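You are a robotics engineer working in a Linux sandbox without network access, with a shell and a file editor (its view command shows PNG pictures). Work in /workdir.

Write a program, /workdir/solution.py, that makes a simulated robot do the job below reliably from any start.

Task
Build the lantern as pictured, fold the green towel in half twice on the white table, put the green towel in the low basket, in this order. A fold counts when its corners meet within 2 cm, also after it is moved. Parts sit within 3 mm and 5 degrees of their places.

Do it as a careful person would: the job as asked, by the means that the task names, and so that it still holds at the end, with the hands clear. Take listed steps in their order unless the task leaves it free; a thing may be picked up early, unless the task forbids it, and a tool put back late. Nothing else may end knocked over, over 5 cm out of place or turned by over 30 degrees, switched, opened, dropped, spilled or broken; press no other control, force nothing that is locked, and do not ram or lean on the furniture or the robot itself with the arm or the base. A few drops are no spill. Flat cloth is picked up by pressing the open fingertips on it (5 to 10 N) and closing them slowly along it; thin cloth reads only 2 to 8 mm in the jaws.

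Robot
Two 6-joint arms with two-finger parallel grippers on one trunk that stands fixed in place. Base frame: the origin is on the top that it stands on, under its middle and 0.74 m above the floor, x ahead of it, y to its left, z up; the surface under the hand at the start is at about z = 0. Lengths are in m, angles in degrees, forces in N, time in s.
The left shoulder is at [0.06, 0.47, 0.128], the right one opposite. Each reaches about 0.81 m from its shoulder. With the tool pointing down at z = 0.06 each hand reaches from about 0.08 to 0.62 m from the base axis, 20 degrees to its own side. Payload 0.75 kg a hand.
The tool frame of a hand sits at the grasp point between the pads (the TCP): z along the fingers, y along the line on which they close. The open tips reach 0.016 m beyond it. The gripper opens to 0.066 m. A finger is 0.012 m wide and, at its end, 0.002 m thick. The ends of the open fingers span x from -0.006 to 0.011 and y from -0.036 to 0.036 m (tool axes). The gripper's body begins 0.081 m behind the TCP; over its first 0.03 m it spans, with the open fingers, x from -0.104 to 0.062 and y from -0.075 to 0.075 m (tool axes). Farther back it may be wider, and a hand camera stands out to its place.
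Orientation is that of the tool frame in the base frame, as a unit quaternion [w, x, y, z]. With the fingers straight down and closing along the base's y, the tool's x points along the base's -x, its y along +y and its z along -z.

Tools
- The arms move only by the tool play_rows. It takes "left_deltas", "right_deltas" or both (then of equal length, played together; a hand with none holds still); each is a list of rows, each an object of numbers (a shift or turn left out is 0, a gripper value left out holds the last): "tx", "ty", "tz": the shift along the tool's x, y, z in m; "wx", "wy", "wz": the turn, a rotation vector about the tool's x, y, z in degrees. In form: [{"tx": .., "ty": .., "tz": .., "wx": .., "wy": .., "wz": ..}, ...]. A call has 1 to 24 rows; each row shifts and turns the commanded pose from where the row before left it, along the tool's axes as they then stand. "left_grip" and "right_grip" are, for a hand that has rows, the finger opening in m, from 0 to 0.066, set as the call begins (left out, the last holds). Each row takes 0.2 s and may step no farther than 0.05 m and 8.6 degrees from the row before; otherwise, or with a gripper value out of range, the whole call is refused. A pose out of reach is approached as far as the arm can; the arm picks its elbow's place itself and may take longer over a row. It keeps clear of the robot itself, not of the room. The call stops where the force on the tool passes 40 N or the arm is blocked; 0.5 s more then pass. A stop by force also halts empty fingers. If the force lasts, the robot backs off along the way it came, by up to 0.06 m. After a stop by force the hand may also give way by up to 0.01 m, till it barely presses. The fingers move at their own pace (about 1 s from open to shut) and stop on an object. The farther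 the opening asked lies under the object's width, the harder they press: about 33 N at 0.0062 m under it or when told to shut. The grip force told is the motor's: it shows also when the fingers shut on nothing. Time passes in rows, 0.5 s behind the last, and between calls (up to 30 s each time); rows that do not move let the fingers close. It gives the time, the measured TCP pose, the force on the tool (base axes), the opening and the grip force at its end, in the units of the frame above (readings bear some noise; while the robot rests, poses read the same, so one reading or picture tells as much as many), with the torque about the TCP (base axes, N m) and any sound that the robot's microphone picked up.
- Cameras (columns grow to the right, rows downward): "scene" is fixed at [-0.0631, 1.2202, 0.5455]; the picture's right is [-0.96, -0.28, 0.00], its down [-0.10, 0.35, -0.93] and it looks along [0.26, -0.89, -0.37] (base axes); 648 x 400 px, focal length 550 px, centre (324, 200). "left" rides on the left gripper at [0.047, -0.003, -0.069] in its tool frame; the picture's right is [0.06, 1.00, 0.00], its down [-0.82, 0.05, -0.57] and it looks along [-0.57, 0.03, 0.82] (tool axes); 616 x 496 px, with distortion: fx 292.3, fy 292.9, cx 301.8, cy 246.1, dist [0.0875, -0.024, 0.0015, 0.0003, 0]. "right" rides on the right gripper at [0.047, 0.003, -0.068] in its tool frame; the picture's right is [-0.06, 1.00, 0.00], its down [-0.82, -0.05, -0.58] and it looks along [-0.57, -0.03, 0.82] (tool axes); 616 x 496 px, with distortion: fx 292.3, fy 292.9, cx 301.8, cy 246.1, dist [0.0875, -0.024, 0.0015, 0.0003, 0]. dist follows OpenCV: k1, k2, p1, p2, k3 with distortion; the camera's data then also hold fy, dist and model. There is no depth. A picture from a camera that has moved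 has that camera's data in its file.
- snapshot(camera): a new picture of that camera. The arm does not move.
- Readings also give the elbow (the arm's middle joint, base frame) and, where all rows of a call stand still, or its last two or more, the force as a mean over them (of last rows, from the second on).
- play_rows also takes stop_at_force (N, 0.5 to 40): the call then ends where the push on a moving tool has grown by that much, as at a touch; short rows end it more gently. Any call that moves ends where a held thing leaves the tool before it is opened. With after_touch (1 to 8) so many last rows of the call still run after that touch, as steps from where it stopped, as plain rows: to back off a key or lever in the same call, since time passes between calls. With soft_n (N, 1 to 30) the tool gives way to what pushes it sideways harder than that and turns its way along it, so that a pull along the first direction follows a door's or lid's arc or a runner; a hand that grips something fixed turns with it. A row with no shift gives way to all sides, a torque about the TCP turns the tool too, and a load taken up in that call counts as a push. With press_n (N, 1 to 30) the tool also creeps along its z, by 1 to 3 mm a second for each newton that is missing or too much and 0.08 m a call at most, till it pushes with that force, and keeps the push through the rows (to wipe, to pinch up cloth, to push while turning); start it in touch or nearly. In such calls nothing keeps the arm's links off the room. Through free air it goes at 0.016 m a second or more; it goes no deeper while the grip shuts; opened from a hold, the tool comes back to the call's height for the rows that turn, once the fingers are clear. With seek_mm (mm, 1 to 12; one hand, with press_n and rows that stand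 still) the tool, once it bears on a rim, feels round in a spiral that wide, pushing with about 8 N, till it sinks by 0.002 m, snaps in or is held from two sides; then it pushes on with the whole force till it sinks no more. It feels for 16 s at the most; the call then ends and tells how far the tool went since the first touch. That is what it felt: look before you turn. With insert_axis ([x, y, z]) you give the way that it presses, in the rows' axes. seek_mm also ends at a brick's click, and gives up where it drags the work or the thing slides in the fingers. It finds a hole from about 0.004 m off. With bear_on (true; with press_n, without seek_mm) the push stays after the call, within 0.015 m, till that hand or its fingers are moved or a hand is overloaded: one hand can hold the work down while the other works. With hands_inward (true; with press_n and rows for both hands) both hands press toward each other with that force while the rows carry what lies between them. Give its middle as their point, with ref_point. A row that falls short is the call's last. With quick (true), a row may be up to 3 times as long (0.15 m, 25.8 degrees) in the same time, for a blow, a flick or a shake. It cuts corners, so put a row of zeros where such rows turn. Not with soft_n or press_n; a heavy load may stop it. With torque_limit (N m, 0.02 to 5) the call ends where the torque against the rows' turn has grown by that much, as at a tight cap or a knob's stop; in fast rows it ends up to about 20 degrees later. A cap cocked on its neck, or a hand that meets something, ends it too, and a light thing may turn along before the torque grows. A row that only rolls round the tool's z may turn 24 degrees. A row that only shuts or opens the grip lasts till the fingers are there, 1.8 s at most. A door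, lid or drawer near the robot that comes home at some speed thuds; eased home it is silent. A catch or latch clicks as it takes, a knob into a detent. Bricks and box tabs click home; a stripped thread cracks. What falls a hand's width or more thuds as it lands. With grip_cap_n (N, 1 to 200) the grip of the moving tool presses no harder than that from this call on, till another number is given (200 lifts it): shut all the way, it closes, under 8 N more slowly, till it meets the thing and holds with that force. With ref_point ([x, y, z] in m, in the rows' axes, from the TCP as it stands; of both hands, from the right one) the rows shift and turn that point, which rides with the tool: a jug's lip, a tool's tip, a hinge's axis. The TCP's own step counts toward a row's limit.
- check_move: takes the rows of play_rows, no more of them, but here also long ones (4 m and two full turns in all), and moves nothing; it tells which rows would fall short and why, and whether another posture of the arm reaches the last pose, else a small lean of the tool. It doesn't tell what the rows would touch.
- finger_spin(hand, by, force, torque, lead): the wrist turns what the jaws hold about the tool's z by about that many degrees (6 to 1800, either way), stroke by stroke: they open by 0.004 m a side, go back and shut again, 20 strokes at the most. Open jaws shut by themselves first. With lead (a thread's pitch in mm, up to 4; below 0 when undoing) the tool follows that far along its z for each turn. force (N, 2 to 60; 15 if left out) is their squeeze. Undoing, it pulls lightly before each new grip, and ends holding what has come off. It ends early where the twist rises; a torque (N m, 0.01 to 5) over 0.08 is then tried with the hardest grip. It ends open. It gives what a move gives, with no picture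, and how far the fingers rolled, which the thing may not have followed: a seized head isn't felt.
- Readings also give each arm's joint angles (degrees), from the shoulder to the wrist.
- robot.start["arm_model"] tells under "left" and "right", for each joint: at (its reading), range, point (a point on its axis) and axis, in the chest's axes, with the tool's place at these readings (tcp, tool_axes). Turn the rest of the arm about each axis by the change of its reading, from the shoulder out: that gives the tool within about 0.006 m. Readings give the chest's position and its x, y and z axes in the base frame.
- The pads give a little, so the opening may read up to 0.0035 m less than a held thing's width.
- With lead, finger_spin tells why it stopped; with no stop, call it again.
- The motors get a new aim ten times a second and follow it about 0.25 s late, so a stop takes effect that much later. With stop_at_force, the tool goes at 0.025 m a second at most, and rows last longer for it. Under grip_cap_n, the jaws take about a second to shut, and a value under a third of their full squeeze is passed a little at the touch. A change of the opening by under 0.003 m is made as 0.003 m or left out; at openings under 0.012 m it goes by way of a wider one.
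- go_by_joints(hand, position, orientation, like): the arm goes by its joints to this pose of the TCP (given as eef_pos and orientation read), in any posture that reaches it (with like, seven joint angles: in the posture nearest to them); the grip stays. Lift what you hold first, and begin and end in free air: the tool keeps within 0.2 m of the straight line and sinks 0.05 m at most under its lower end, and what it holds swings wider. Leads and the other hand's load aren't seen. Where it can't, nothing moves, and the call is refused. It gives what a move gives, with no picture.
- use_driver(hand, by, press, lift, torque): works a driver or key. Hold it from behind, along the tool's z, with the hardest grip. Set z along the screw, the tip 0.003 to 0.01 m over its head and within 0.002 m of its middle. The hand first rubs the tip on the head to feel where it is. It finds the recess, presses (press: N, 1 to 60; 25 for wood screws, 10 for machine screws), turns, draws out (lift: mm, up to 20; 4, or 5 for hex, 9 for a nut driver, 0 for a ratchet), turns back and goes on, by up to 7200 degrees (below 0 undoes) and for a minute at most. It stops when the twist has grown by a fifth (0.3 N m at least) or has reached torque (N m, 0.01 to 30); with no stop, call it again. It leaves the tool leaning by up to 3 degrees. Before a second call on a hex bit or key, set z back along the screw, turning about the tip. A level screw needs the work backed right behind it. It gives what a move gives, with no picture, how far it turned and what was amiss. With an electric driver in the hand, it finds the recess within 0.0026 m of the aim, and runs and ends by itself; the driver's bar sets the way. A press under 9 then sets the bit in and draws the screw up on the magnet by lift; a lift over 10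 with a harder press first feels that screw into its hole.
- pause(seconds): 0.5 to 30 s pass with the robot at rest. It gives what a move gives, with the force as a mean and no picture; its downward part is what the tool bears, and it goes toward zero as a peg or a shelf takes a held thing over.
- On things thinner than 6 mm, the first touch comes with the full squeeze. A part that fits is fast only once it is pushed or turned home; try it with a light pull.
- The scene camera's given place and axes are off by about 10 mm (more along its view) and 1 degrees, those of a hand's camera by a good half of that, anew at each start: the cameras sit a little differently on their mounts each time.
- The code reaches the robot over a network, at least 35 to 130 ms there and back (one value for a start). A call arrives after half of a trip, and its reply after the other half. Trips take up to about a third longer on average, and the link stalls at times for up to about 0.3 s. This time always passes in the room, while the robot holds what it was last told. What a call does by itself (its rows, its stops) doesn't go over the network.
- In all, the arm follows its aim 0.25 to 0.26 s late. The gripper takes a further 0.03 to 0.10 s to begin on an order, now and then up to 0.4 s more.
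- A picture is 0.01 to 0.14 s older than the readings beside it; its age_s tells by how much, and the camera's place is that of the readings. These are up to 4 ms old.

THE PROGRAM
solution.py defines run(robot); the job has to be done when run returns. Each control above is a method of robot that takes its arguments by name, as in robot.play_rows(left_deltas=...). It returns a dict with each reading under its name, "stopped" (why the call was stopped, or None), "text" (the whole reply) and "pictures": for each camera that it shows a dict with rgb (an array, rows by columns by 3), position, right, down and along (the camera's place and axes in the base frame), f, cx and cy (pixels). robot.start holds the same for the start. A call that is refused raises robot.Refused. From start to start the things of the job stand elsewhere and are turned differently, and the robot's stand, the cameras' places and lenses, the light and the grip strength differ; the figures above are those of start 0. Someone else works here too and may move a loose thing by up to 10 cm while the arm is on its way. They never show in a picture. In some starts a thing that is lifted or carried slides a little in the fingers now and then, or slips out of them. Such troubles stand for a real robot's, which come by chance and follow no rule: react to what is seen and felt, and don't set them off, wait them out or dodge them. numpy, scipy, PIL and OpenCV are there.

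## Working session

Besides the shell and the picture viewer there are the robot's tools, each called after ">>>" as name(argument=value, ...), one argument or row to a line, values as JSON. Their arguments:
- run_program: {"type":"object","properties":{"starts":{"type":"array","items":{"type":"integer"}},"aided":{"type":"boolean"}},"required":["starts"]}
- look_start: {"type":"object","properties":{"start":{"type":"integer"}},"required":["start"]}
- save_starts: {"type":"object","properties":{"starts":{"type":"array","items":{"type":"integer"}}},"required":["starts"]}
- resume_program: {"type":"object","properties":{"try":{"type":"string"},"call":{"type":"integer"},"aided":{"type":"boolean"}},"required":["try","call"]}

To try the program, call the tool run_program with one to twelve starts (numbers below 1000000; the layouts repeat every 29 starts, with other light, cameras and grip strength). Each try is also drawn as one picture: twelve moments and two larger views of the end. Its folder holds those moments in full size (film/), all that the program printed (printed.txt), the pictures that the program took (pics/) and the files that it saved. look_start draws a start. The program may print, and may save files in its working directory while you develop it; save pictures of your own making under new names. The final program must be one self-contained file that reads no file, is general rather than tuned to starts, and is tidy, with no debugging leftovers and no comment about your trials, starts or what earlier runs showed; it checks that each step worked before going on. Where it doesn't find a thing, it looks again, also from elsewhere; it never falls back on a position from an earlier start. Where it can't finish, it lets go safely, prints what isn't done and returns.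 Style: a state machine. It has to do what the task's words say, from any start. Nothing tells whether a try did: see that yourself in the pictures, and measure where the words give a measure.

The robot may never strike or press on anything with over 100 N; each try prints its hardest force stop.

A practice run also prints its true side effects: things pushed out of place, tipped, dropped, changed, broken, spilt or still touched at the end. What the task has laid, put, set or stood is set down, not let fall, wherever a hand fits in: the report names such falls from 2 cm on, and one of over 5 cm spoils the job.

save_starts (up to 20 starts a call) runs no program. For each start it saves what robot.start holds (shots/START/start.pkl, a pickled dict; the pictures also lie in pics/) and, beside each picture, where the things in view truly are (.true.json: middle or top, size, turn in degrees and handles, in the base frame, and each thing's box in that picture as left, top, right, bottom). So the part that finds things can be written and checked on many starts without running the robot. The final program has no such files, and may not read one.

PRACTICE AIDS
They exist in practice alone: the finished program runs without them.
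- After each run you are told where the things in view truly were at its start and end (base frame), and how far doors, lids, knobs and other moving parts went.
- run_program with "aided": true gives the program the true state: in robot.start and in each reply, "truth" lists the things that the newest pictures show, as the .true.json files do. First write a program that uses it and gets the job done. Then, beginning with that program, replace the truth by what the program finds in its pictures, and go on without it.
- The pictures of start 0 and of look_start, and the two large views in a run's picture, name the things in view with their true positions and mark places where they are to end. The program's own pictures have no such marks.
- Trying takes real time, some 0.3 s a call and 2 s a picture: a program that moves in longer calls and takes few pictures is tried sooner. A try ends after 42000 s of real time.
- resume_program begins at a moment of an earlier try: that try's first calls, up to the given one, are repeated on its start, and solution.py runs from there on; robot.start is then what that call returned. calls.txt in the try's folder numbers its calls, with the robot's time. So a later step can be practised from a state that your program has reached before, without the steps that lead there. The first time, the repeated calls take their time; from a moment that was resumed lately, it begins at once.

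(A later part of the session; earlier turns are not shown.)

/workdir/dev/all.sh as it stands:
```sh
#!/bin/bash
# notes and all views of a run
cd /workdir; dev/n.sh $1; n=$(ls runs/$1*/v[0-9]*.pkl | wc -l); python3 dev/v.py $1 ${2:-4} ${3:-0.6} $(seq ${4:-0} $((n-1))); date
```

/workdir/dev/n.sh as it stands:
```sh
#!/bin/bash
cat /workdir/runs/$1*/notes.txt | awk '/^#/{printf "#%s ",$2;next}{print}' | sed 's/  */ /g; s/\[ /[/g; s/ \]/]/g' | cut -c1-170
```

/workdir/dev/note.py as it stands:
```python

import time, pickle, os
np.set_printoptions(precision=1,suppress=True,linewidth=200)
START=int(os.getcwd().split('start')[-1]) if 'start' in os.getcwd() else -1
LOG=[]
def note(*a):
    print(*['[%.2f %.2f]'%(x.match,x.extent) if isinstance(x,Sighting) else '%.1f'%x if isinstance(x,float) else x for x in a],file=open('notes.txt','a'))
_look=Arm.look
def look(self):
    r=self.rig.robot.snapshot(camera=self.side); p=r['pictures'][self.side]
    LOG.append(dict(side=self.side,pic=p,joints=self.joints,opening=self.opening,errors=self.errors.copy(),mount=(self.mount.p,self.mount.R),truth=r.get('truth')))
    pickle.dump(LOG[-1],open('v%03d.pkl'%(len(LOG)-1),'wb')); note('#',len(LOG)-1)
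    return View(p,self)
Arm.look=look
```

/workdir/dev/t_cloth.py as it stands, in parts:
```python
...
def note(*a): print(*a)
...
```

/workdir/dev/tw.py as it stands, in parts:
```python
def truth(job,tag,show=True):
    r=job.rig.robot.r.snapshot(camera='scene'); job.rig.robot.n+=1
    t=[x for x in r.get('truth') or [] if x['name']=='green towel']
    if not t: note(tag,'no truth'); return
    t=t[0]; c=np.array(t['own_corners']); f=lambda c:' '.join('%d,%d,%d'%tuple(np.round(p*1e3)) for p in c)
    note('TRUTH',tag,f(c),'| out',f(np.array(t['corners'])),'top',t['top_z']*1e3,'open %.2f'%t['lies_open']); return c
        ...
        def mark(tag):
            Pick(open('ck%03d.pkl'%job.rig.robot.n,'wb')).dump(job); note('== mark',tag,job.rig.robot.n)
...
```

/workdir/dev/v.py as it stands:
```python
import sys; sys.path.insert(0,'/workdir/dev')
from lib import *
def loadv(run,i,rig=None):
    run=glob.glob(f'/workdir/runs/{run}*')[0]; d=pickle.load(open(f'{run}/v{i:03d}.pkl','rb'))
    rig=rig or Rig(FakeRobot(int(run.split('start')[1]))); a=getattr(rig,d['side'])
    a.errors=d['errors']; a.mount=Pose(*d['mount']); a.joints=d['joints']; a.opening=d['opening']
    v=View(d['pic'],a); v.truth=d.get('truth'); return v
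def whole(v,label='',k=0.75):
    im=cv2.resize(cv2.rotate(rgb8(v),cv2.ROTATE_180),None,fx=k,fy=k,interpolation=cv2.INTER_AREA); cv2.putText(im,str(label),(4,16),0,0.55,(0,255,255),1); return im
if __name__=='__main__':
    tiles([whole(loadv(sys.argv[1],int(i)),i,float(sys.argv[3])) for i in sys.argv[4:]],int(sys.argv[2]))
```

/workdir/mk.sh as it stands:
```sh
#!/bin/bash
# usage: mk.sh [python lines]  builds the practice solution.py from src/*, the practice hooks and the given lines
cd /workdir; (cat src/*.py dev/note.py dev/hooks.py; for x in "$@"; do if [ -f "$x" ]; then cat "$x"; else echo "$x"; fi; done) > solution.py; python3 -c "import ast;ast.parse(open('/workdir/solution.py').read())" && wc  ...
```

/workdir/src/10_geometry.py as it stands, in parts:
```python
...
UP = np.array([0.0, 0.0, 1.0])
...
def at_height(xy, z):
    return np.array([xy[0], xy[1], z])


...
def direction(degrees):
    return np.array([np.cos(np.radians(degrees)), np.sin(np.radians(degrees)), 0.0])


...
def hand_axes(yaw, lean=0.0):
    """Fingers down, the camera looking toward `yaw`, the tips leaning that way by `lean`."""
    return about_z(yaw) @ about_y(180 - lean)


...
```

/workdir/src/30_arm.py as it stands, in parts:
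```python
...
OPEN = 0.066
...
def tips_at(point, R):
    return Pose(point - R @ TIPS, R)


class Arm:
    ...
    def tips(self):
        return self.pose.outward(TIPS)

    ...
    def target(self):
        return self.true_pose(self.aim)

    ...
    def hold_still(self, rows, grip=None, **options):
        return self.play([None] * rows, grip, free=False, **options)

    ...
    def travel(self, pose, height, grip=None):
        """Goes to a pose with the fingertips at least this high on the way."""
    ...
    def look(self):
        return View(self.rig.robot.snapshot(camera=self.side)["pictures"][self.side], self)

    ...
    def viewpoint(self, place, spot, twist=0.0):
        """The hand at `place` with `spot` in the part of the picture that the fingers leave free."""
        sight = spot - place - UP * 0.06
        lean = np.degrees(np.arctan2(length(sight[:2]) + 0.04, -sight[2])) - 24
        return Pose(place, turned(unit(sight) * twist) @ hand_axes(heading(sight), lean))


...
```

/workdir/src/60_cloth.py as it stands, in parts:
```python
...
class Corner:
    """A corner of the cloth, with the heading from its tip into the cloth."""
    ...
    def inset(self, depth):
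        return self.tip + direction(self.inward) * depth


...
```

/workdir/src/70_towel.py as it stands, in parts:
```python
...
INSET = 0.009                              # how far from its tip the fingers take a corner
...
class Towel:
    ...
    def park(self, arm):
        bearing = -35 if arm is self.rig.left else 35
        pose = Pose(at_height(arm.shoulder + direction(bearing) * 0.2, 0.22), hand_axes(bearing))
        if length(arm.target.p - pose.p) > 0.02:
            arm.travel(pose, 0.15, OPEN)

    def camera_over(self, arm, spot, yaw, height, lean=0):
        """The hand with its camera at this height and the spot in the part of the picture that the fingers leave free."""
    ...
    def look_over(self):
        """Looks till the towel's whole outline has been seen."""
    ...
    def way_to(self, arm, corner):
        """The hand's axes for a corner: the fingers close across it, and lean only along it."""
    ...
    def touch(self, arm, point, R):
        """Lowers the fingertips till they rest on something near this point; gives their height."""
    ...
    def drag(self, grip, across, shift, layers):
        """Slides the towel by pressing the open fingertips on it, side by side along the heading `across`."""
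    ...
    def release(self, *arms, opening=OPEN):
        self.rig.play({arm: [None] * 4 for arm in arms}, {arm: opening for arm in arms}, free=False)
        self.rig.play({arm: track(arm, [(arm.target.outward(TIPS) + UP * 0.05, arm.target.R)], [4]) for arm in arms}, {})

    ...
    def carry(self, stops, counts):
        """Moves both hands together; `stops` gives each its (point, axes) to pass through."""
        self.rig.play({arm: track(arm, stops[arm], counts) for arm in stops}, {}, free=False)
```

View /workdir/out/m.png

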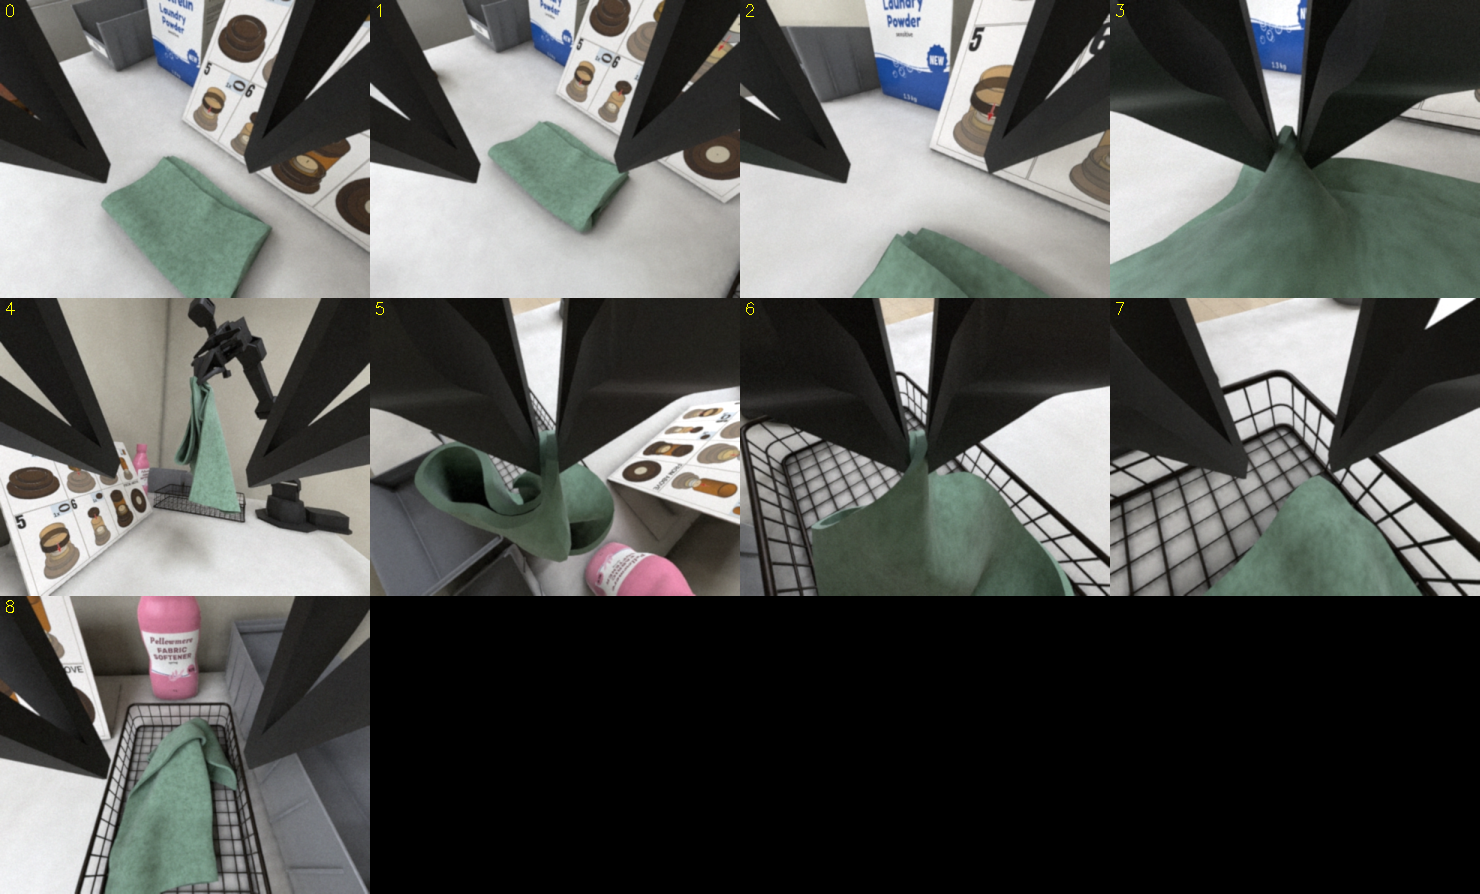

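```bash
cd /workdir && cat >> dev/relay.py <<'E'
def pinch(job,T,a,k,inset,press=10,opening=OPEN):
    Rk=T.way_to(a,Corner(k.inset(inset-INSET),k.inward)); p=k.inset(inset)
    a.travel(tips_at(at_height(p,0.06),Rk),0.1,opening)
    h=T.touch(a,at_height(p,0.016),Rk); note('touch',h*1e3,a.force)
    a.hold_still(6,press_n=press); note('pressed',a.tips[2]*1e3,a.force)
    a.hold_still(10,grip=0,press_n=press); note('shut',a.tips[2]*1e3,a.force,a.opening*1e3)
def carry_in(job,T,L,R,k,mid,inset,D=0.265):
    R0=R.target.R; inward=k.inward; D=D-inset
    u=direction(-30); corner=mid+np.array([-0.113,0.070,0])+u*inset; RB=hand_axes(150,0)
    T.carry({R:[(k.inset(inset+0.05)+UP*0.10,R0),(k.inset(0.16)+UP*(D+0.10),hand_axes(inward+180))]},[6,10]); truth(job,'hanging'); note(R.opening*1e3); 
    L.travel(L.viewpoint(np.array([0.25,0.17,0.22]),R.tips-UP*0.12),0.15,OPEN); L.look()
    T.carry({R:[(corner+u*(D-0.01)+UP*(D+0.10),RB)]*2},[20,3]); truth(job,'over'); R.look()
    T.carry({R:[(corner+u*(D-0.01)+UP*D,RB),(corner+u*0.11+UP*0.125,RB)]},[6,8]); truth(job,'half'); R.look()
    T.carry({R:[(corner+u*0.02+UP*0.045,RB),(corner+UP*0.025,RB)]},[8,3]); truth(job,'down'); note(R.opening*1e3,R.force)
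    T.release(R,opening=0.055); truth(job,'released'); R.look()
    R.travel(T.camera_over(R,mid,0,0.3),0.15,OPEN); R.look()
E
cat > dev/e9.py <<'E'
RESUME=('051_start107',256)
@experiment
def PATCH(job,T,L,R,mark):
    T.park(L); T.drag(np.array([0.435,0.03,0]),7,np.array([-0.05,-0.2,0]),5); truth(job,'dragged')
    T.spots=[np.array([0.38,-0.1,0])]; c=job.c=T.look_over().corners; mark('dragged')
    k=Corner(at_height(c[2].tip,0),c[2].inward)
    pinch(job,T,R,k,0.055); truth(job,'taken'); R.look(); mark('taken')
    carry_in(job,T,L,R,k,np.array([0.403,-0.461,0.0]),0.05)
E
./mk.sh dev/tw.py dev/relay.py dev/e9.py
```

```text
1794 solution.py
```

>>> resume_program(
  try="051_start107",
  call=256,
  aided=true,
)

```text
start 107: the program ran to its end; ended at 482 s after 43 calls; force stops 0; side effects: none; picture: runs/053_start107/film.png
truly, at the start (base frame, m): lantern foot middle [0.299, 0.406, 0.015], turned 133.0 degrees; lantern cup middle [0.338, 0.16, 0.007], turned 165.0 degrees; lantern tealight middle [0.367, 0.3, 0.009], turned 78.0 degrees; lantern glass middle [0.567, 0.192, 0.035], turned 173.0 degrees; lantern band middle [0.455, 0.354, 0.008], turned 94.0 degrees; lantern crown middle [0.441, 0.171, 0.013], turned -93.0 degrees; green towel middle [0.384, -0.1, 0.004], its own corners [[0.233, -0.323, 0.003], [0.384, -0.21, 0.008], [0.521, 0.132, 0.003], [0.42, -0.044, 0.008]], 82% lying open; white table top [0.35, -0.1, 0.0], turned -90.0 degrees; low basket top [0.397, -0.458, 0.004], turned -91.0 degrees; leaflet middle [0.645, -0.099, 0.133], turned -88.0 degrees; laundry powder box middle [0.7, 0.25, 0.118], turned -90.0 degrees; low basket middle [0.397, -0.458, 0.034], turned -91.0 degrees
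truly, at the end (base frame, m): lantern foot middle [0.3, 0.405, 0.015], turned 133.0 degrees; lantern glass middle [0.3, 0.405, 0.059], turned -157.0 degrees; lantern band middle [0.3, 0.404, 0.032], turned 98.0 degrees; lantern crown middle [0.299, 0.405, 0.1], turned -61.0 degrees; green towel middle [0.446, -0.458, 0.027], its own corners [[0.281, -0.399, 0.008], [0.44, -0.459, 0.006], [0.423, -0.486, 0.008], [0.284, -0.418, 0.018]], 25% lying open; white table top [0.35, -0.1, 0.0], turned -90.0 degrees; low basket top [0.397, -0.457, 0.004], turned -91.0 degrees; low basket middle [0.397, -0.457, 0.034], turned -91.0 degrees; parts bin middle [0.395, -0.66, 0.063], turned -90.0 degrees; lid middle [0.7, -0.45, 0.249], turned -90.0 degrees; fabric softener middle [0.7, -0.45, 0.132], turned -90.0 degrees; parts bin middle [0.65, -0.66, 0.063], turned -90.0 degrees
```

```bash
cd /workdir && dev/all.sh 053 4 0.6 0
```

```text
dragged right 20 [-1.5 2.6 18.6] [6.2 4.5 -0.9]
TRUTH dragged 441,7,11 429,20,8 437,17,3 421,11,25 | out 292,14,13 317,-209,10 460,-208,4 437,17,3 top 39.0 open 0.28
#0 #1 spread 370.8 [324. -216.2] [468.2 -214.1] [454.2 8.] [300. 30.2]
== mark dragged 272
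way right 0.0 180 0 0
touch 17.7 [-0.1 1.5 2.8]
pressed 9.8 [2.3 2.4 12.4]
shut 9.7 [-3.5 -5.3 10.5] 9.2
TRUTH taken 440,1,32 428,25,12 435,25,10 422,3,29 | out 324,17,8 331,-202,13 472,-179,5 435,25,10 top 40.0 open 0.24
#2 == mark taken 279
TRUTH hanging 360,-63,338 382,-91,108 365,-81,95 340,-72,345 | out 228,-137,23 325,-203,159 382,-91,108 258,-65,70 top 350.0 open 0.12
8.6
#3 TRUTH over 468,-494,339 499,-449,103 482,-468,92 484,-508,340 | out 450,-552,77 581,-539,162 610,-479,158 499,-449,103 top 346.0 open 0.11
#4 TRUTH half 383,-450,150 482,-461,9 457,-475,7 402,-457,152 | out 455,-546,7 580,-543,83 579,-467,80 383,-450,150 top 157.0 open 0.15
#5 TRUTH down 286,-401,48 440,-459,6 423,-486,8 306,-404,53 | out 286,-401,48 470,-549,7 565,-483,18 381,-386,22 top 75.0 open 0.23
8.3 [4.6 0.5 -0.2]
TRUTH released 281,-399,8 440,-459,6 423,-486,8 284,-418,18 | out 281,-399,8 298,-432,15 548,-534,16 505,-385,33 top 75.0 open 0.25
#6 #7 == end None call 299 real 0
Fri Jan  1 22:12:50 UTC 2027
```

View /workdir/out/m.png

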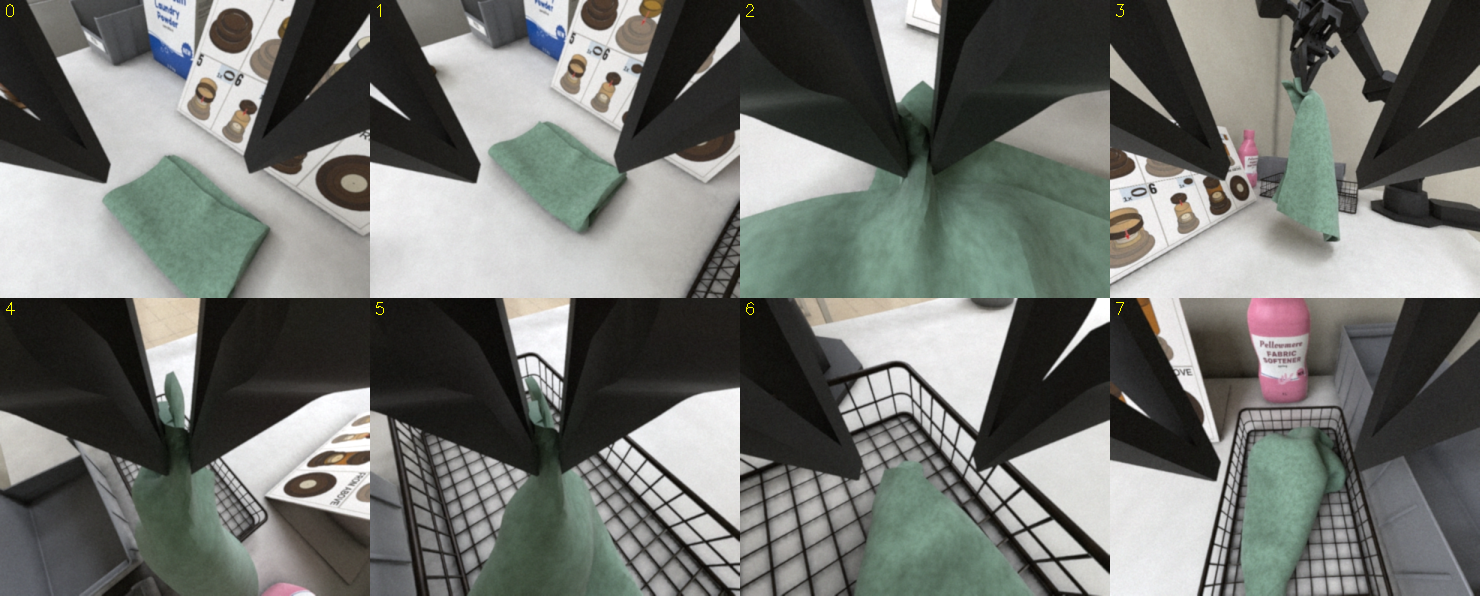

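```bash
cd /workdir; ls; ls src dev; wc -l src/*; cat mk.sh
```

```text
dev
mk.sh
out
pics
runs
shots
solution.py
src
start0
dev:
all.sh
base0.py
cal1.py
cal2.py
cal3.py
cal4.py
cal5.py
cal6.py
cloth_lib.py
common.py
data.py
e1.py
e2.py
e3.py
e4.py
e5.py
e6.py
e7.py
e8.py
e9.py
exp_band.py
exp_cloth1.py
exp_cloth2.py
exp_cloth3.py
exp_cloth4.py
exp_cloth5.py
exp_cloth6.py
exp_cloth7.py
exp_cloth8.py
exp_fine.py
exp_fric.py
exp_l1.py
exp_step.py
exp_tv.py
hooks.py
kin0.py
lib.py
montage.py
mosaic.py
n.sh
note.py
p_band.py
relay.py
sc.py
show.py
t_cal.py
t_cal2.py
t_chart.py
t_cloth.py
t_col.py
t_cup.py
t_p2.py
t_parts.py
t_rims.py
t_roll.py
t_survey.py
t_tea.py
t_tea2.py
t_zoom.py
truth.py
tw.py
v.py
vc.py
vis0.py
vv.py

src:
10_geometry.py
20_camera.py
30_arm.py
40_parts.py
50_lantern.py
60_cloth.py
70_towel.py
90_job.py
  101 src/10_geometry.py
  159 src/20_camera.py
  246 src/30_arm.py
  278 src/40_parts.py
  429 src/50_lantern.py
  129 src/60_cloth.py
  166 src/70_towel.py
   82 src/90_job.py
 1590 total
#!/bin/bash
# usage: mk.sh [python lines]  builds the practice solution.py from src/*, the practice hooks and the given lines
cd /workdir; (cat src/*.py dev/note.py dev/hooks.py; for x in "$@"; do if [ -f "$x" ]; then cat "$x"; else echo "$x"; fi; done) > solution.py; python3 -c "import ast;ast.parse(open('/workdir/solution.py').read())" && wc -l solution.py
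```

```bash
cd /workdir; cat src/10_geometry.py src/20_camera.py src/30_arm.py
```

```text
"""Builds the candle lantern, folds the green towel twice and lays it in the low basket.

Both arms read their own place a few degrees wrong, so each one first calibrates itself
from what its hand camera sees. A state machine (class Job) then does the steps in order
and checks each of them by eye or by touch before it goes on.
"""
import cv2
import numpy as np
from scipy.optimize import least_squares
from scipy.spatial.transform import Rotation

MM = 0.001
UP = np.array([0.0, 0.0, 1.0])


class Trouble(Exception):
    """A step has not worked; the state machine decides what follows."""


# ---------------------------------------------------------------- geometry

def unit(v):
    return v / np.maximum(np.linalg.norm(v, axis=-1, keepdims=True), 1e-12)


def length(v):
    return float(np.linalg.norm(v))


def at_height(xy, z):
    return np.array([xy[0], xy[1], z])


def heading(v):
    return float(np.degrees(np.arctan2(v[1], v[0])))


def direction(degrees):
    return np.array([np.cos(np.radians(degrees)), np.sin(np.radians(degrees)), 0.0])


def wrapped(degrees):
    return (degrees + 180) % 360 - 180


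def about_y(degrees):
    c, s = np.cos(np.radians(degrees)), np.sin(np.radians(degrees))
    return np.array([[c, 0, s], [0, 1, 0], [-s, 0, c]])


def about_z(degrees):
    c, s = np.cos(np.radians(degrees)), np.sin(np.radians(degrees))
    return np.array([[c, -s, 0], [s, c, 0], [0, 0, 1]])


def turned(vector):
    """Rotation matrix of a rotation vector in degrees."""
    return cv2.Rodrigues(np.radians(np.asarray(vector, float)))[0]


def turn_of(R):
    """Rotation vector in degrees of a rotation matrix."""
    return np.degrees(Rotation.from_matrix(R).as_rotvec())


def hand_axes(yaw, lean=0.0):
    """Fingers down, the camera looking toward `yaw`, the tips leaning that way by `lean`."""
    return about_z(yaw) @ about_y(180 - lean)


class Pose:
    def __init__(self, p=(0, 0, 0), R=None):
        self.p = np.array(p, float)
        self.R = np.eye(3) if R is None else R

    @staticmethod
    def of(vector):
        """From a shift in mm and a rotation vector in degrees."""
        return Pose(np.asarray(vector[:3]) * MM, turned(vector[3:]))

    def __mul__(self, other):
        return Pose(self.p + self.R @ other.p, self.R @ other.R)

    def inverse(self):
        return Pose(-self.p @ self.R, self.R.T)

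    def outward(self, points):
        return points @ self.R.T + self.p

    def inward(self, points):
        return (points - self.p) @ self.R

    def shifted(self, shift):
        return Pose(self.p + shift, self.R)

    def toward(self, other, share):
        return Pose(self.p + (other.p - self.p) * share, self.R @ turned(turn_of(self.R.T @ other.R) * share))

    def tilt(self):
        return float(np.degrees(np.arccos(np.clip(self.R[2, 2], -1, 1))))


# ---------------------------------------------------------------- pictures

def sample(image, pixels):
    pixels = np.asarray(pixels, np.float32)
    if pixels.ndim == 2:
        return sample(image, pixels[:, None])[:, 0]
    return cv2.remap(image, pixels[..., 0], pixels[..., 1], cv2.INTER_LINEAR, borderMode=cv2.BORDER_REPLICATE)


def blurred(image, sigma):
    return cv2.GaussianBlur(image, (0, 0), sigma)


def disc(radius):
    return cv2.getStructuringElement(cv2.MORPH_ELLIPSE, (2 * radius + 1, 2 * radius + 1))


def find_steps(image, pixels, normals, mix, reach):
    """The clearest rise of a mix of colours along each normal: its place, and its slope against the darker side."""
    steps = np.arange(-reach - 2.5, reach + 2.51, 0.5)
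    profile = (sample(image, pixels[:, None] + normals[:, None] * steps[:, None]) * mix[..., None, :]).sum(2)
    rise = profile[:, 5:-3] - profile[:, 3:-5]
    before, peak, after = rise[:, :-2], rise[:, 1:-1], rise[:, 2:]
    darker = np.minimum(np.abs(profile[:, :-10]), np.abs(profile[:, 10:]))
    contrast = peak / (darker + 0.02) * ((peak >= before) & (peak >= after))
    offset = steps[5:-5] + 0.25 * (before - after) / np.minimum(before - 2 * peak + after, -1e-9)
    best = np.arange(len(pixels)), contrast.argmax(1)
    return pixels + normals * np.clip(offset[best], -reach, reach)[:, None], contrast[best]


# Outline of a finger as its camera sees it (mm, tool frame, y from the pad outward):
# the far edge, the end and the near edge.
FINGER_EDGES = np.array([[[-20.56, 4.87, -33.32], [-1.90, -0.36, 16.0]],
                         [[-1.48, -0.14, 16.0], [6.24, -0.10, 16.0]],
                         [[7.20, 4.14, 13.89], [16.44, 20.54, -28.34]]])


def finger_points(points, side, opening):
    return (np.asarray(points) * MM + [0, opening / 2, 0]) * [1, side, 1]


class View:
    """A picture of a hand camera, with the readings that tell where it was taken from."""

    def __init__(self, picture, arm):
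        self.arm, self.joints, self.opening = arm, arm.joints, arm.opening
        self.focal = np.array([picture["f"], picture["fy"]])
        self.centre = np.array([picture["cx"], picture["cy"]]) - 0.5
        self.lens = np.array(picture["dist"], float)
        self.light = blurred((picture["rgb"].astype(np.float32) / 255) ** 2.2, 0.7)
        self.height, self.width = self.light.shape[:2]
        self.white = np.median(self.light[self.light[..., 1] >= np.percentile(self.light[..., 1], 85)], axis=0)
        self.light /= self.white
        coolness = np.clip(blurred((self.light[..., 2] + 0.03) / (self.light[..., 0] + 0.03), 0.7), 0.6, 1.05) ** 3
        self.channels = np.dstack([self.light, coolness])
        self.place()

    def place(self):
        """Takes the camera's pose and the fingers' outline from the arm's present calibration."""
        self.tool = self.arm.true_pose(self.joints)
        self.camera = self.tool * self.arm.mount
        far, end, near = FINGER_EDGES
        outline = np.array([far[0] + (far[0] - far[1]) * 0.6, far[1], near[0] + [-1, -4.5, 3], near[1],
                            near[1] + [4, 15, -6], near[1] + [4, 70, -6], [-20, 70, -50]])
        outline = np.vstack([np.linspace(a, b, 8) for a, b in zip(outline, np.roll(outline, -1, 0))])
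        fingers = np.zeros((self.height, self.width), np.uint8)
        for side in (1, -1):
            points = self.arm.mount.inward(finger_points(outline, side, self.opening))
            cv2.fillPoly(fingers, [np.int32(self.pixels(points))], 1)
        self.clear = 1 - cv2.dilate(fingers, disc(5)).astype(np.float32)
        self.clear[:3] = self.clear[-3:] = self.clear[:, :3] = self.clear[:, -3:] = 0

    def pixels(self, points):
        """Pixels of points in the camera's frame."""
        depth = np.maximum(points[..., 2], 1e-3)
        x, y = np.clip(points[..., 0] / depth, -4, 4), np.clip(points[..., 1] / depth, -4, 4)
        k1, k2, p1, p2, k3 = self.lens
        r2 = np.minimum(x * x + y * y, 2.2)
        gain = 1 + r2 * (k1 + r2 * (k2 + r2 * k3))
        bent = [x * gain + 2 * p1 * x * y + p2 * (r2 + 2 * x * x), y * gain + p1 * (r2 + 2 * y * y) + 2 * p2 * x * y]
        return np.stack(bent, -1) * self.focal + self.centre

    def project(self, points):
        return self.pixels(self.camera.inward(points))

    def shows(self, pixels):
        return sample(self.clear, pixels) > 0.99

    def from_above(self, chart, z=0.0):
        """The picture laid on the level z as a chart, and where that is valid."""
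        pixels = self.project(chart.points(z))
        return sample(self.light, pixels), self.shows(pixels)


class Chart:
    """A grid on the table; rows run along x, columns along y."""

    def __init__(self, low, high, step):
        self.low, self.step = np.array(low[:2], float), step
        self.shape = tuple(np.ceil((np.array(high[:2]) - self.low) / step).astype(int))

    def points(self, z=0.0):
        xy = self.place(np.moveaxis(np.indices(self.shape), 0, -1))
        return np.dstack([xy, np.full(self.shape, z)])

    def place(self, cells):
        return self.low + np.asarray(cells) * self.step

    def cell(self, points):
        return (np.asarray(points)[..., :2] - self.low) / self.step

    def lookup(self, image, points):
        return sample(image.astype(np.float32), self.cell(points)[..., ::-1])


def find_mount(views, nominal):
    """Where the camera sits on the hand, from the outline of the open fingers."""
    view = views[0]
    image = np.mean([v.light for v in views], axis=0)

    def outline(start):
        shares = [np.linspace(start, 0.94, 24), np.linspace(0.25, 0.75, 6), np.linspace(0.06, 1 - start, 24)]
        points = np.vstack([a + (b - a) * s[:, None] for (a, b), s in zip(FINGER_EDGES, shares)])
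        ahead = points + np.vstack([np.tile(unit(b - a), (len(s), 1)) for (a, b), s in zip(FINGER_EDGES, shares)])
        both = [np.vstack([finger_points(p, side, view.opening) for side in (1, -1)]) for p in (points, ahead)]
        return both[0], both[1], np.repeat([1, -1], len(points))[:, None]

    def mount(error):
        return Pose(nominal.p + error[:3] * MM, turned(error[3:]) @ nominal.R)

    def drawn(error, points, ahead, sides):
        pixels = view.pixels(mount(error).inward(points))
        along = unit(view.pixels(mount(error).inward(ahead)) - pixels)
        return pixels, along[:, ::-1] * [1, -1] * sides

    shifts = np.mgrid[-22:23:2, -16:17:2, -22:23:2].reshape(3, -1).T
    tips = outline(0.45)
    normals = drawn(np.zeros(6), *tips)[1]
    pixels = view.pixels(nominal.inward(tips[0][None] - shifts[:, None] * MM))
    bright = blurred(np.clip(image[..., 1] / 0.25, 0, 1), 2.5)
    score = (sample(bright, pixels + 5 * normals) - sample(bright, pixels - 5 * normals)).mean(1)
    error = np.r_[shifts[score.argmax()], 0.0, 0.0, 0.0]
    for start, reach in ((0.45, 9), (0.25, 6), (0.06, 4), (0.06, 2)):
        edges = outline(start)
        pixels, normals = drawn(error, *edges)
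        found, contrast = find_steps(image, pixels, normals, np.full(3, 1 / 3), reach)
        good = (contrast > 0.4) & (found > 3).all(1) & (found < [view.width - 4, view.height - 4]).all(1)

        def misfit(e):
            gaps = ((drawn(e, *edges)[0] - found) * normals).sum(1)
            return np.r_[gaps[good] / 0.6, e[:3] / 8, e[3:] / 0.7]

        fit = least_squares(misfit, error, loss="cauchy")
        error = fit.x
    if (np.abs(fit.fun[:-6]) < 1).sum() < 55:
        raise Trouble("the fingers do not stand out in the pictures")
    return mount(error)


# ---------------------------------------------------------------- arms

UPPER_ARM, FOREARM, HAND = np.array([0.05955, 0.0, 0.3]), 0.3, 0.1998
JOINT_LIMITS = np.array([[-172, -100, 22, -100, 12, -170], [172, 67, 174, 100, 122, 170]])
FRICTION = np.array([0.17, 0.17, 0.4, 0.2, 0.22, 0.15])    # how far each joint trails its command, degrees
SHOULDER_FRICTION, SHOULDER_SAG = 1.1, 2.45                # more of it, and sag, for each metre of reach
STILL = dict.fromkeys(("tx", "ty", "tz", "wx", "wy", "wz"), 0.0)
OPEN = 0.066
TIPS = np.array([0.0025, 0.0, 0.016])                      # between the fingertips, tool frame


def tips_at(point, R):
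    return Pose(point - R @ TIPS, R)


class Arm:
    """One arm: its kinematics, its calibration and its moves. Poses are true poses unless named otherwise."""

    def __init__(self, rig, side):
        self.rig, self.side = rig, side
        start = rig.robot.start
        self.shoulder = np.add(start["arm_model"][side]["point"][1], start["chest position"])
        self.errors = np.zeros(12)         # joint offsets; shift and turn of the hand on the wrist (mm, degrees)
        self.tint = np.ones(3)             # the white table as this hand's camera shows it
        self.read(start)
        picture = start["pictures"][side]
        axes = Rotation.from_matrix(np.c_[picture["right"], picture["down"], picture["along"]]).as_matrix()
        self.mount = self.read_pose.inverse() * Pose(picture["position"], axes)
        self.restart()

    def read(self, reply):
        w, x, y, z = reply[self.side + "_orientation"]
        self.read_pose = Pose(reply[self.side + "_eef_pos"], Rotation.from_quat([x, y, z, w]).as_matrix())
        self.joints = self.solve(self.read_pose, stretch=True)
        self.opening = reply[self.side + "_gripper_width"]
        self.force = np.array(reply[self.side + "_ft_force"])

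    def chain(self, joints):
        upper = about_z(joints[0]) @ about_y(joints[1])
        fore = upper @ about_y(joints[2])
        R = fore @ about_z(joints[3]) @ about_y(joints[4]) @ about_z(joints[5])
        return Pose(self.shoulder + upper @ UPPER_ARM + fore[:, 2] * FOREARM + R[:, 2] * HAND, R)

    def solve(self, pose, stretch=False):
        """Joint angles, elbow up, for a pose as the arm reads it; None beyond its reach."""
        wrist = pose.p - pose.R[:, 2] * HAND - self.shoulder
        upper, skew = length(UPPER_ARM), np.arctan2(UPPER_ARM[0], UPPER_ARM[2])
        cosine = (wrist @ wrist - upper ** 2 - FOREARM ** 2) / (2 * upper * FOREARM)
        if abs(cosine) > 1 and not stretch:
            return None
        bend = np.arccos(np.clip(cosine, -1, 1))
        lift = (np.arctan2(length(wrist[:2]), wrist[2]) - skew
                - np.arctan2(FOREARM * np.sin(bend), upper + FOREARM * np.cos(bend)))
        waist, lift, elbow = heading(wrist), np.degrees(lift), np.degrees(bend + skew)
        M = (about_z(waist) @ about_y(lift + elbow)).T @ pose.R
        return np.array([waist, lift, elbow, heading(M[:, 2]), np.degrees(np.arccos(np.clip(M[2, 2], -1, 1))),
                         heading([-M[2, 0], M[2, 1]])])

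    def true_pose(self, joints, errors=None):
        errors = self.errors if errors is None else errors
        return self.chain(joints + errors[:6]) * Pose.of(errors[6:])

    def joints_for(self, pose, margin=0.0):
        """The readings at which the hand truly has this pose; None where it cannot."""
        joints = self.solve(pose * Pose.of(self.errors[6:]).inverse())
        if joints is None:
            return None
        joints = joints - self.errors[:6]
        return joints if (JOINT_LIMITS[0] + margin < joints).all() and (joints < JOINT_LIMITS[1] - margin).all() else None

    def reaches(self, *poses):
        return all(self.joints_for(pose) is not None for pose in poses)

    @property
    def pose(self):
        return self.true_pose(self.joints)

    @property
    def tips(self):
        return self.pose.outward(TIPS)

    @property
    def target(self):
        return self.true_pose(self.aim)

    def bearing(self, point):
        return heading(np.asarray(point)[:2] - self.shoulder[:2])

    def needs(self, pose):
        joints = self.joints_for(pose)
        if joints is None:
            raise Trouble(f"the {self.side} hand cannot reach {pose.p.round(3)}")
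        return joints

    def swing(self, pose, pace=1.0, start=None):
        """Joint angles, row by row, of an arc about the shoulder to this pose."""
        start, goal = self.aim if start is None else start, self.needs(pose)
        first, last = (self.chain(np.r_[0, q[1:]]).p - self.shoulder for q in (start, goal))
        travel = length(last - first) + np.radians(abs(goal[0] - start[0])) * max(first[0], last[0])
        turn = np.abs(goal - start)
        spin = abs(goal[0] - start[0] - goal[5] + start[5]) + turn[3] + abs((goal - start)[[1, 2, 4]].sum())
        count = int(max(travel / 0.04, spin / 7.5, turn.max() / 12) / pace) + 1
        path = []
        for share in np.linspace(0, 1, count + 1)[1:-1]:
            joints = start + (goal - start) * share
            place = self.shoulder + about_z(joints[0]) @ (first + (last - first) * share)
            path.append(self.solve(Pose(place, self.chain(joints).R), stretch=True))
        return path + [goal]

    def line(self, *poses, step=0.02, start=None):
        """Joint angles, row by row, of straight lines through these poses."""
        start, path = start or self.target, []
        for pose in poses:
            count = int(max(length(pose.p - start.p) / step, length(turn_of(start.R.T @ pose.R)) / 7.5)) + 1
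            path += [self.needs(start.toward(pose, (i + 1) / count)) for i in range(count)]
            start = pose
        return path

    def rows_to(self, joints):
        """Rows to these joint angles; the command leads each joint by its friction."""
        reach = length((self.chain(joints).p - self.shoulder)[:2])
        friction = FRICTION + np.eye(6)[1] * SHOULDER_FRICTION * reach
        self.lead = np.clip(self.lead + 8 * (joints - self.aim), -friction, friction)
        self.aim = joints
        start, goal = self.command, self.chain(joints + self.lead - np.eye(6)[1] * SHOULDER_SAG * (reach - 0.24))
        whole = start.inverse() * goal
        count = int(max(length(whole.p) / 0.049, length(turn_of(whole.R)) / 8.5)) + 1
        rows = []
        for i in range(count):
            pose = start.toward(goal, (i + 1) / count)
            step = self.command.inverse() * pose
            shift, turn = step.p.round(4), turn_of(step.R).round(2)       # as finely as the robot takes them
            rows.append(dict(zip(STILL, map(float, np.r_[shift, turn]))))
            self.command = self.command * Pose(shift, turned(turn))
        return rows

    def restart(self):
        """After a stop the robot's command starts afresh from where the hand is."""
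        self.command, self.aim, self.lead, self.trust = self.read_pose, self.joints, np.zeros(6), 1.0

    def follow_press(self):
        """A call with a set push moves the command along the fingers, to somewhat beyond the touch."""
        along = self.read_pose.R[:, 2]
        self.command = self.command.shifted(along * ((self.read_pose.p - self.chain(self.aim).p) @ along + 0.01))
        self.aim, self.trust = self.joints, 1.0

    def learn(self):
        """A hand that has come to rest off its aim in free air tells where the command really is."""
        aim = self.chain(self.aim)
        self.command = aim.toward(self.read_pose, self.trust) * aim.inverse() * self.command
        self.trust = max(0.5, self.trust * 0.7)

    def play(self, path, grip=None, **options):
        return self.rig.play({self: path}, {self: grip}, **options)

    def go(self, pose, grip=None, pace=1.0):
        return self.play(self.swing(pose, pace), grip)

    def move(self, *poses, step=0.02, **options):
        return self.play(self.line(*poses, step=step), **options)

    def hold_still(self, rows, grip=None, **options):
        return self.play([None] * rows, grip, free=False, **options)

    def above(self, pose, height):
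        """The pose with the fingertips raised to this height, drawn in where the reach ends."""
        lifted = pose.shifted(UP * max(0.0, height - pose.outward(TIPS)[2]))
        for inward in np.arange(0, 0.2, 0.01) if lifted.p[2] > pose.p[2] else []:
            drawn_in = lifted.shifted(-direction(self.bearing(pose.p)) * inward)
            if self.reaches(drawn_in) and self.needs(drawn_in)[2] > 32:
                return drawn_in
        return pose

    def rise(self, height):
        """Rows that bring the fingertips up to this height."""
        start = self.target
        top = self.above(start, height)
        return self.line(top, step=0.03) if top.p[2] > start.p[2] + 0.005 else []

    def travel(self, pose, height, grip=None):
        """Goes to a pose with the fingertips at least this high on the way."""
        above = self.above(pose, height)
        path = self.rise(height)
        path += self.swing(above, start=path[-1] if path else None)
        if above.p[2] > pose.p[2]:
            path += self.line(pose, step=0.025, start=above)
        return self.play(path, grip)

    def ease_down(self, pose, drop):
        """Rows that come straight down onto a pose; each joint ends from the same side every time."""
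        top, start = pose.shifted(UP * drop), self.target
        path = self.line(start.shifted(UP * max(0.0, top.p[2] - start.p[2])), top, step=0.008)
        side = np.where(self.needs(pose) - path[-1] < -0.02, -1, 1)
        return path + [path[-1] - side * [0.3, 0, 0, 0.5, 0, 0], path[-1], path[-1]] + self.line(pose, step=0.002, start=top)

    def look(self):
        return View(self.rig.robot.snapshot(camera=self.side)["pictures"][self.side], self)

    def get_to_know_camera(self, views):
        self.mount = find_mount(views, self.mount)
        self.tint = np.median([view.white / view.white[1] for view in views], axis=0)

    def viewpoint(self, place, spot, twist=0.0):
        """The hand at `place` with `spot` in the part of the picture that the fingers leave free."""
        sight = spot - place - UP * 0.06
        lean = np.degrees(np.arctan2(length(sight[:2]) + 0.04, -sight[2])) - 24
        return Pose(place, turned(unit(sight) * twist) @ hand_axes(heading(sight), lean))


class Rig:
    """Both arms and the calls that move them."""

    def __init__(self, robot):
        self.robot = robot
        self.left, self.right = Arm(self, "left"), Arm(self, "right")

    def play(self, paths, grips, free=True, **options):
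        """Plays paths of joint angles together; None is a row that stands still."""
        todo = {arm: list(path) for arm, path in paths.items()}
        while any(todo.values()):
            rows = {arm: [] for arm in todo}
            while any(todo.values()) and max(map(len, rows.values())) < 21:
                for arm, path in todo.items():
                    joints = path.pop(0) if path else None
                    rows[arm] += [STILL] if joints is None else arm.rows_to(joints)
                for some in rows.values():
                    some += [STILL] * (max(map(len, rows.values())) - len(some))
            call = {arm.side + "_deltas": some for arm, some in rows.items()}
            call.update({arm.side + "_grip": float(np.clip(grip, 0, OPEN)) for arm, grip in grips.items() if grip is not None})
            reply = self.robot.play_rows(**call, **options)
            self.left.read(reply)
            self.right.read(reply)
            cut_short = reply["stopped"] or any("out of reach" in key for key in reply)
            for arm in todo:
                if cut_short:
                    arm.restart()
                elif "press_n" in options:
                    arm.follow_press()
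                elif free and not any(todo.values()):
                    arm.learn()
            if reply["stopped"] and "stop_at_force" not in options:
                raise Trouble(reply["stopped"].split(";")[0])
            if cut_short:
                break
        return reply
```

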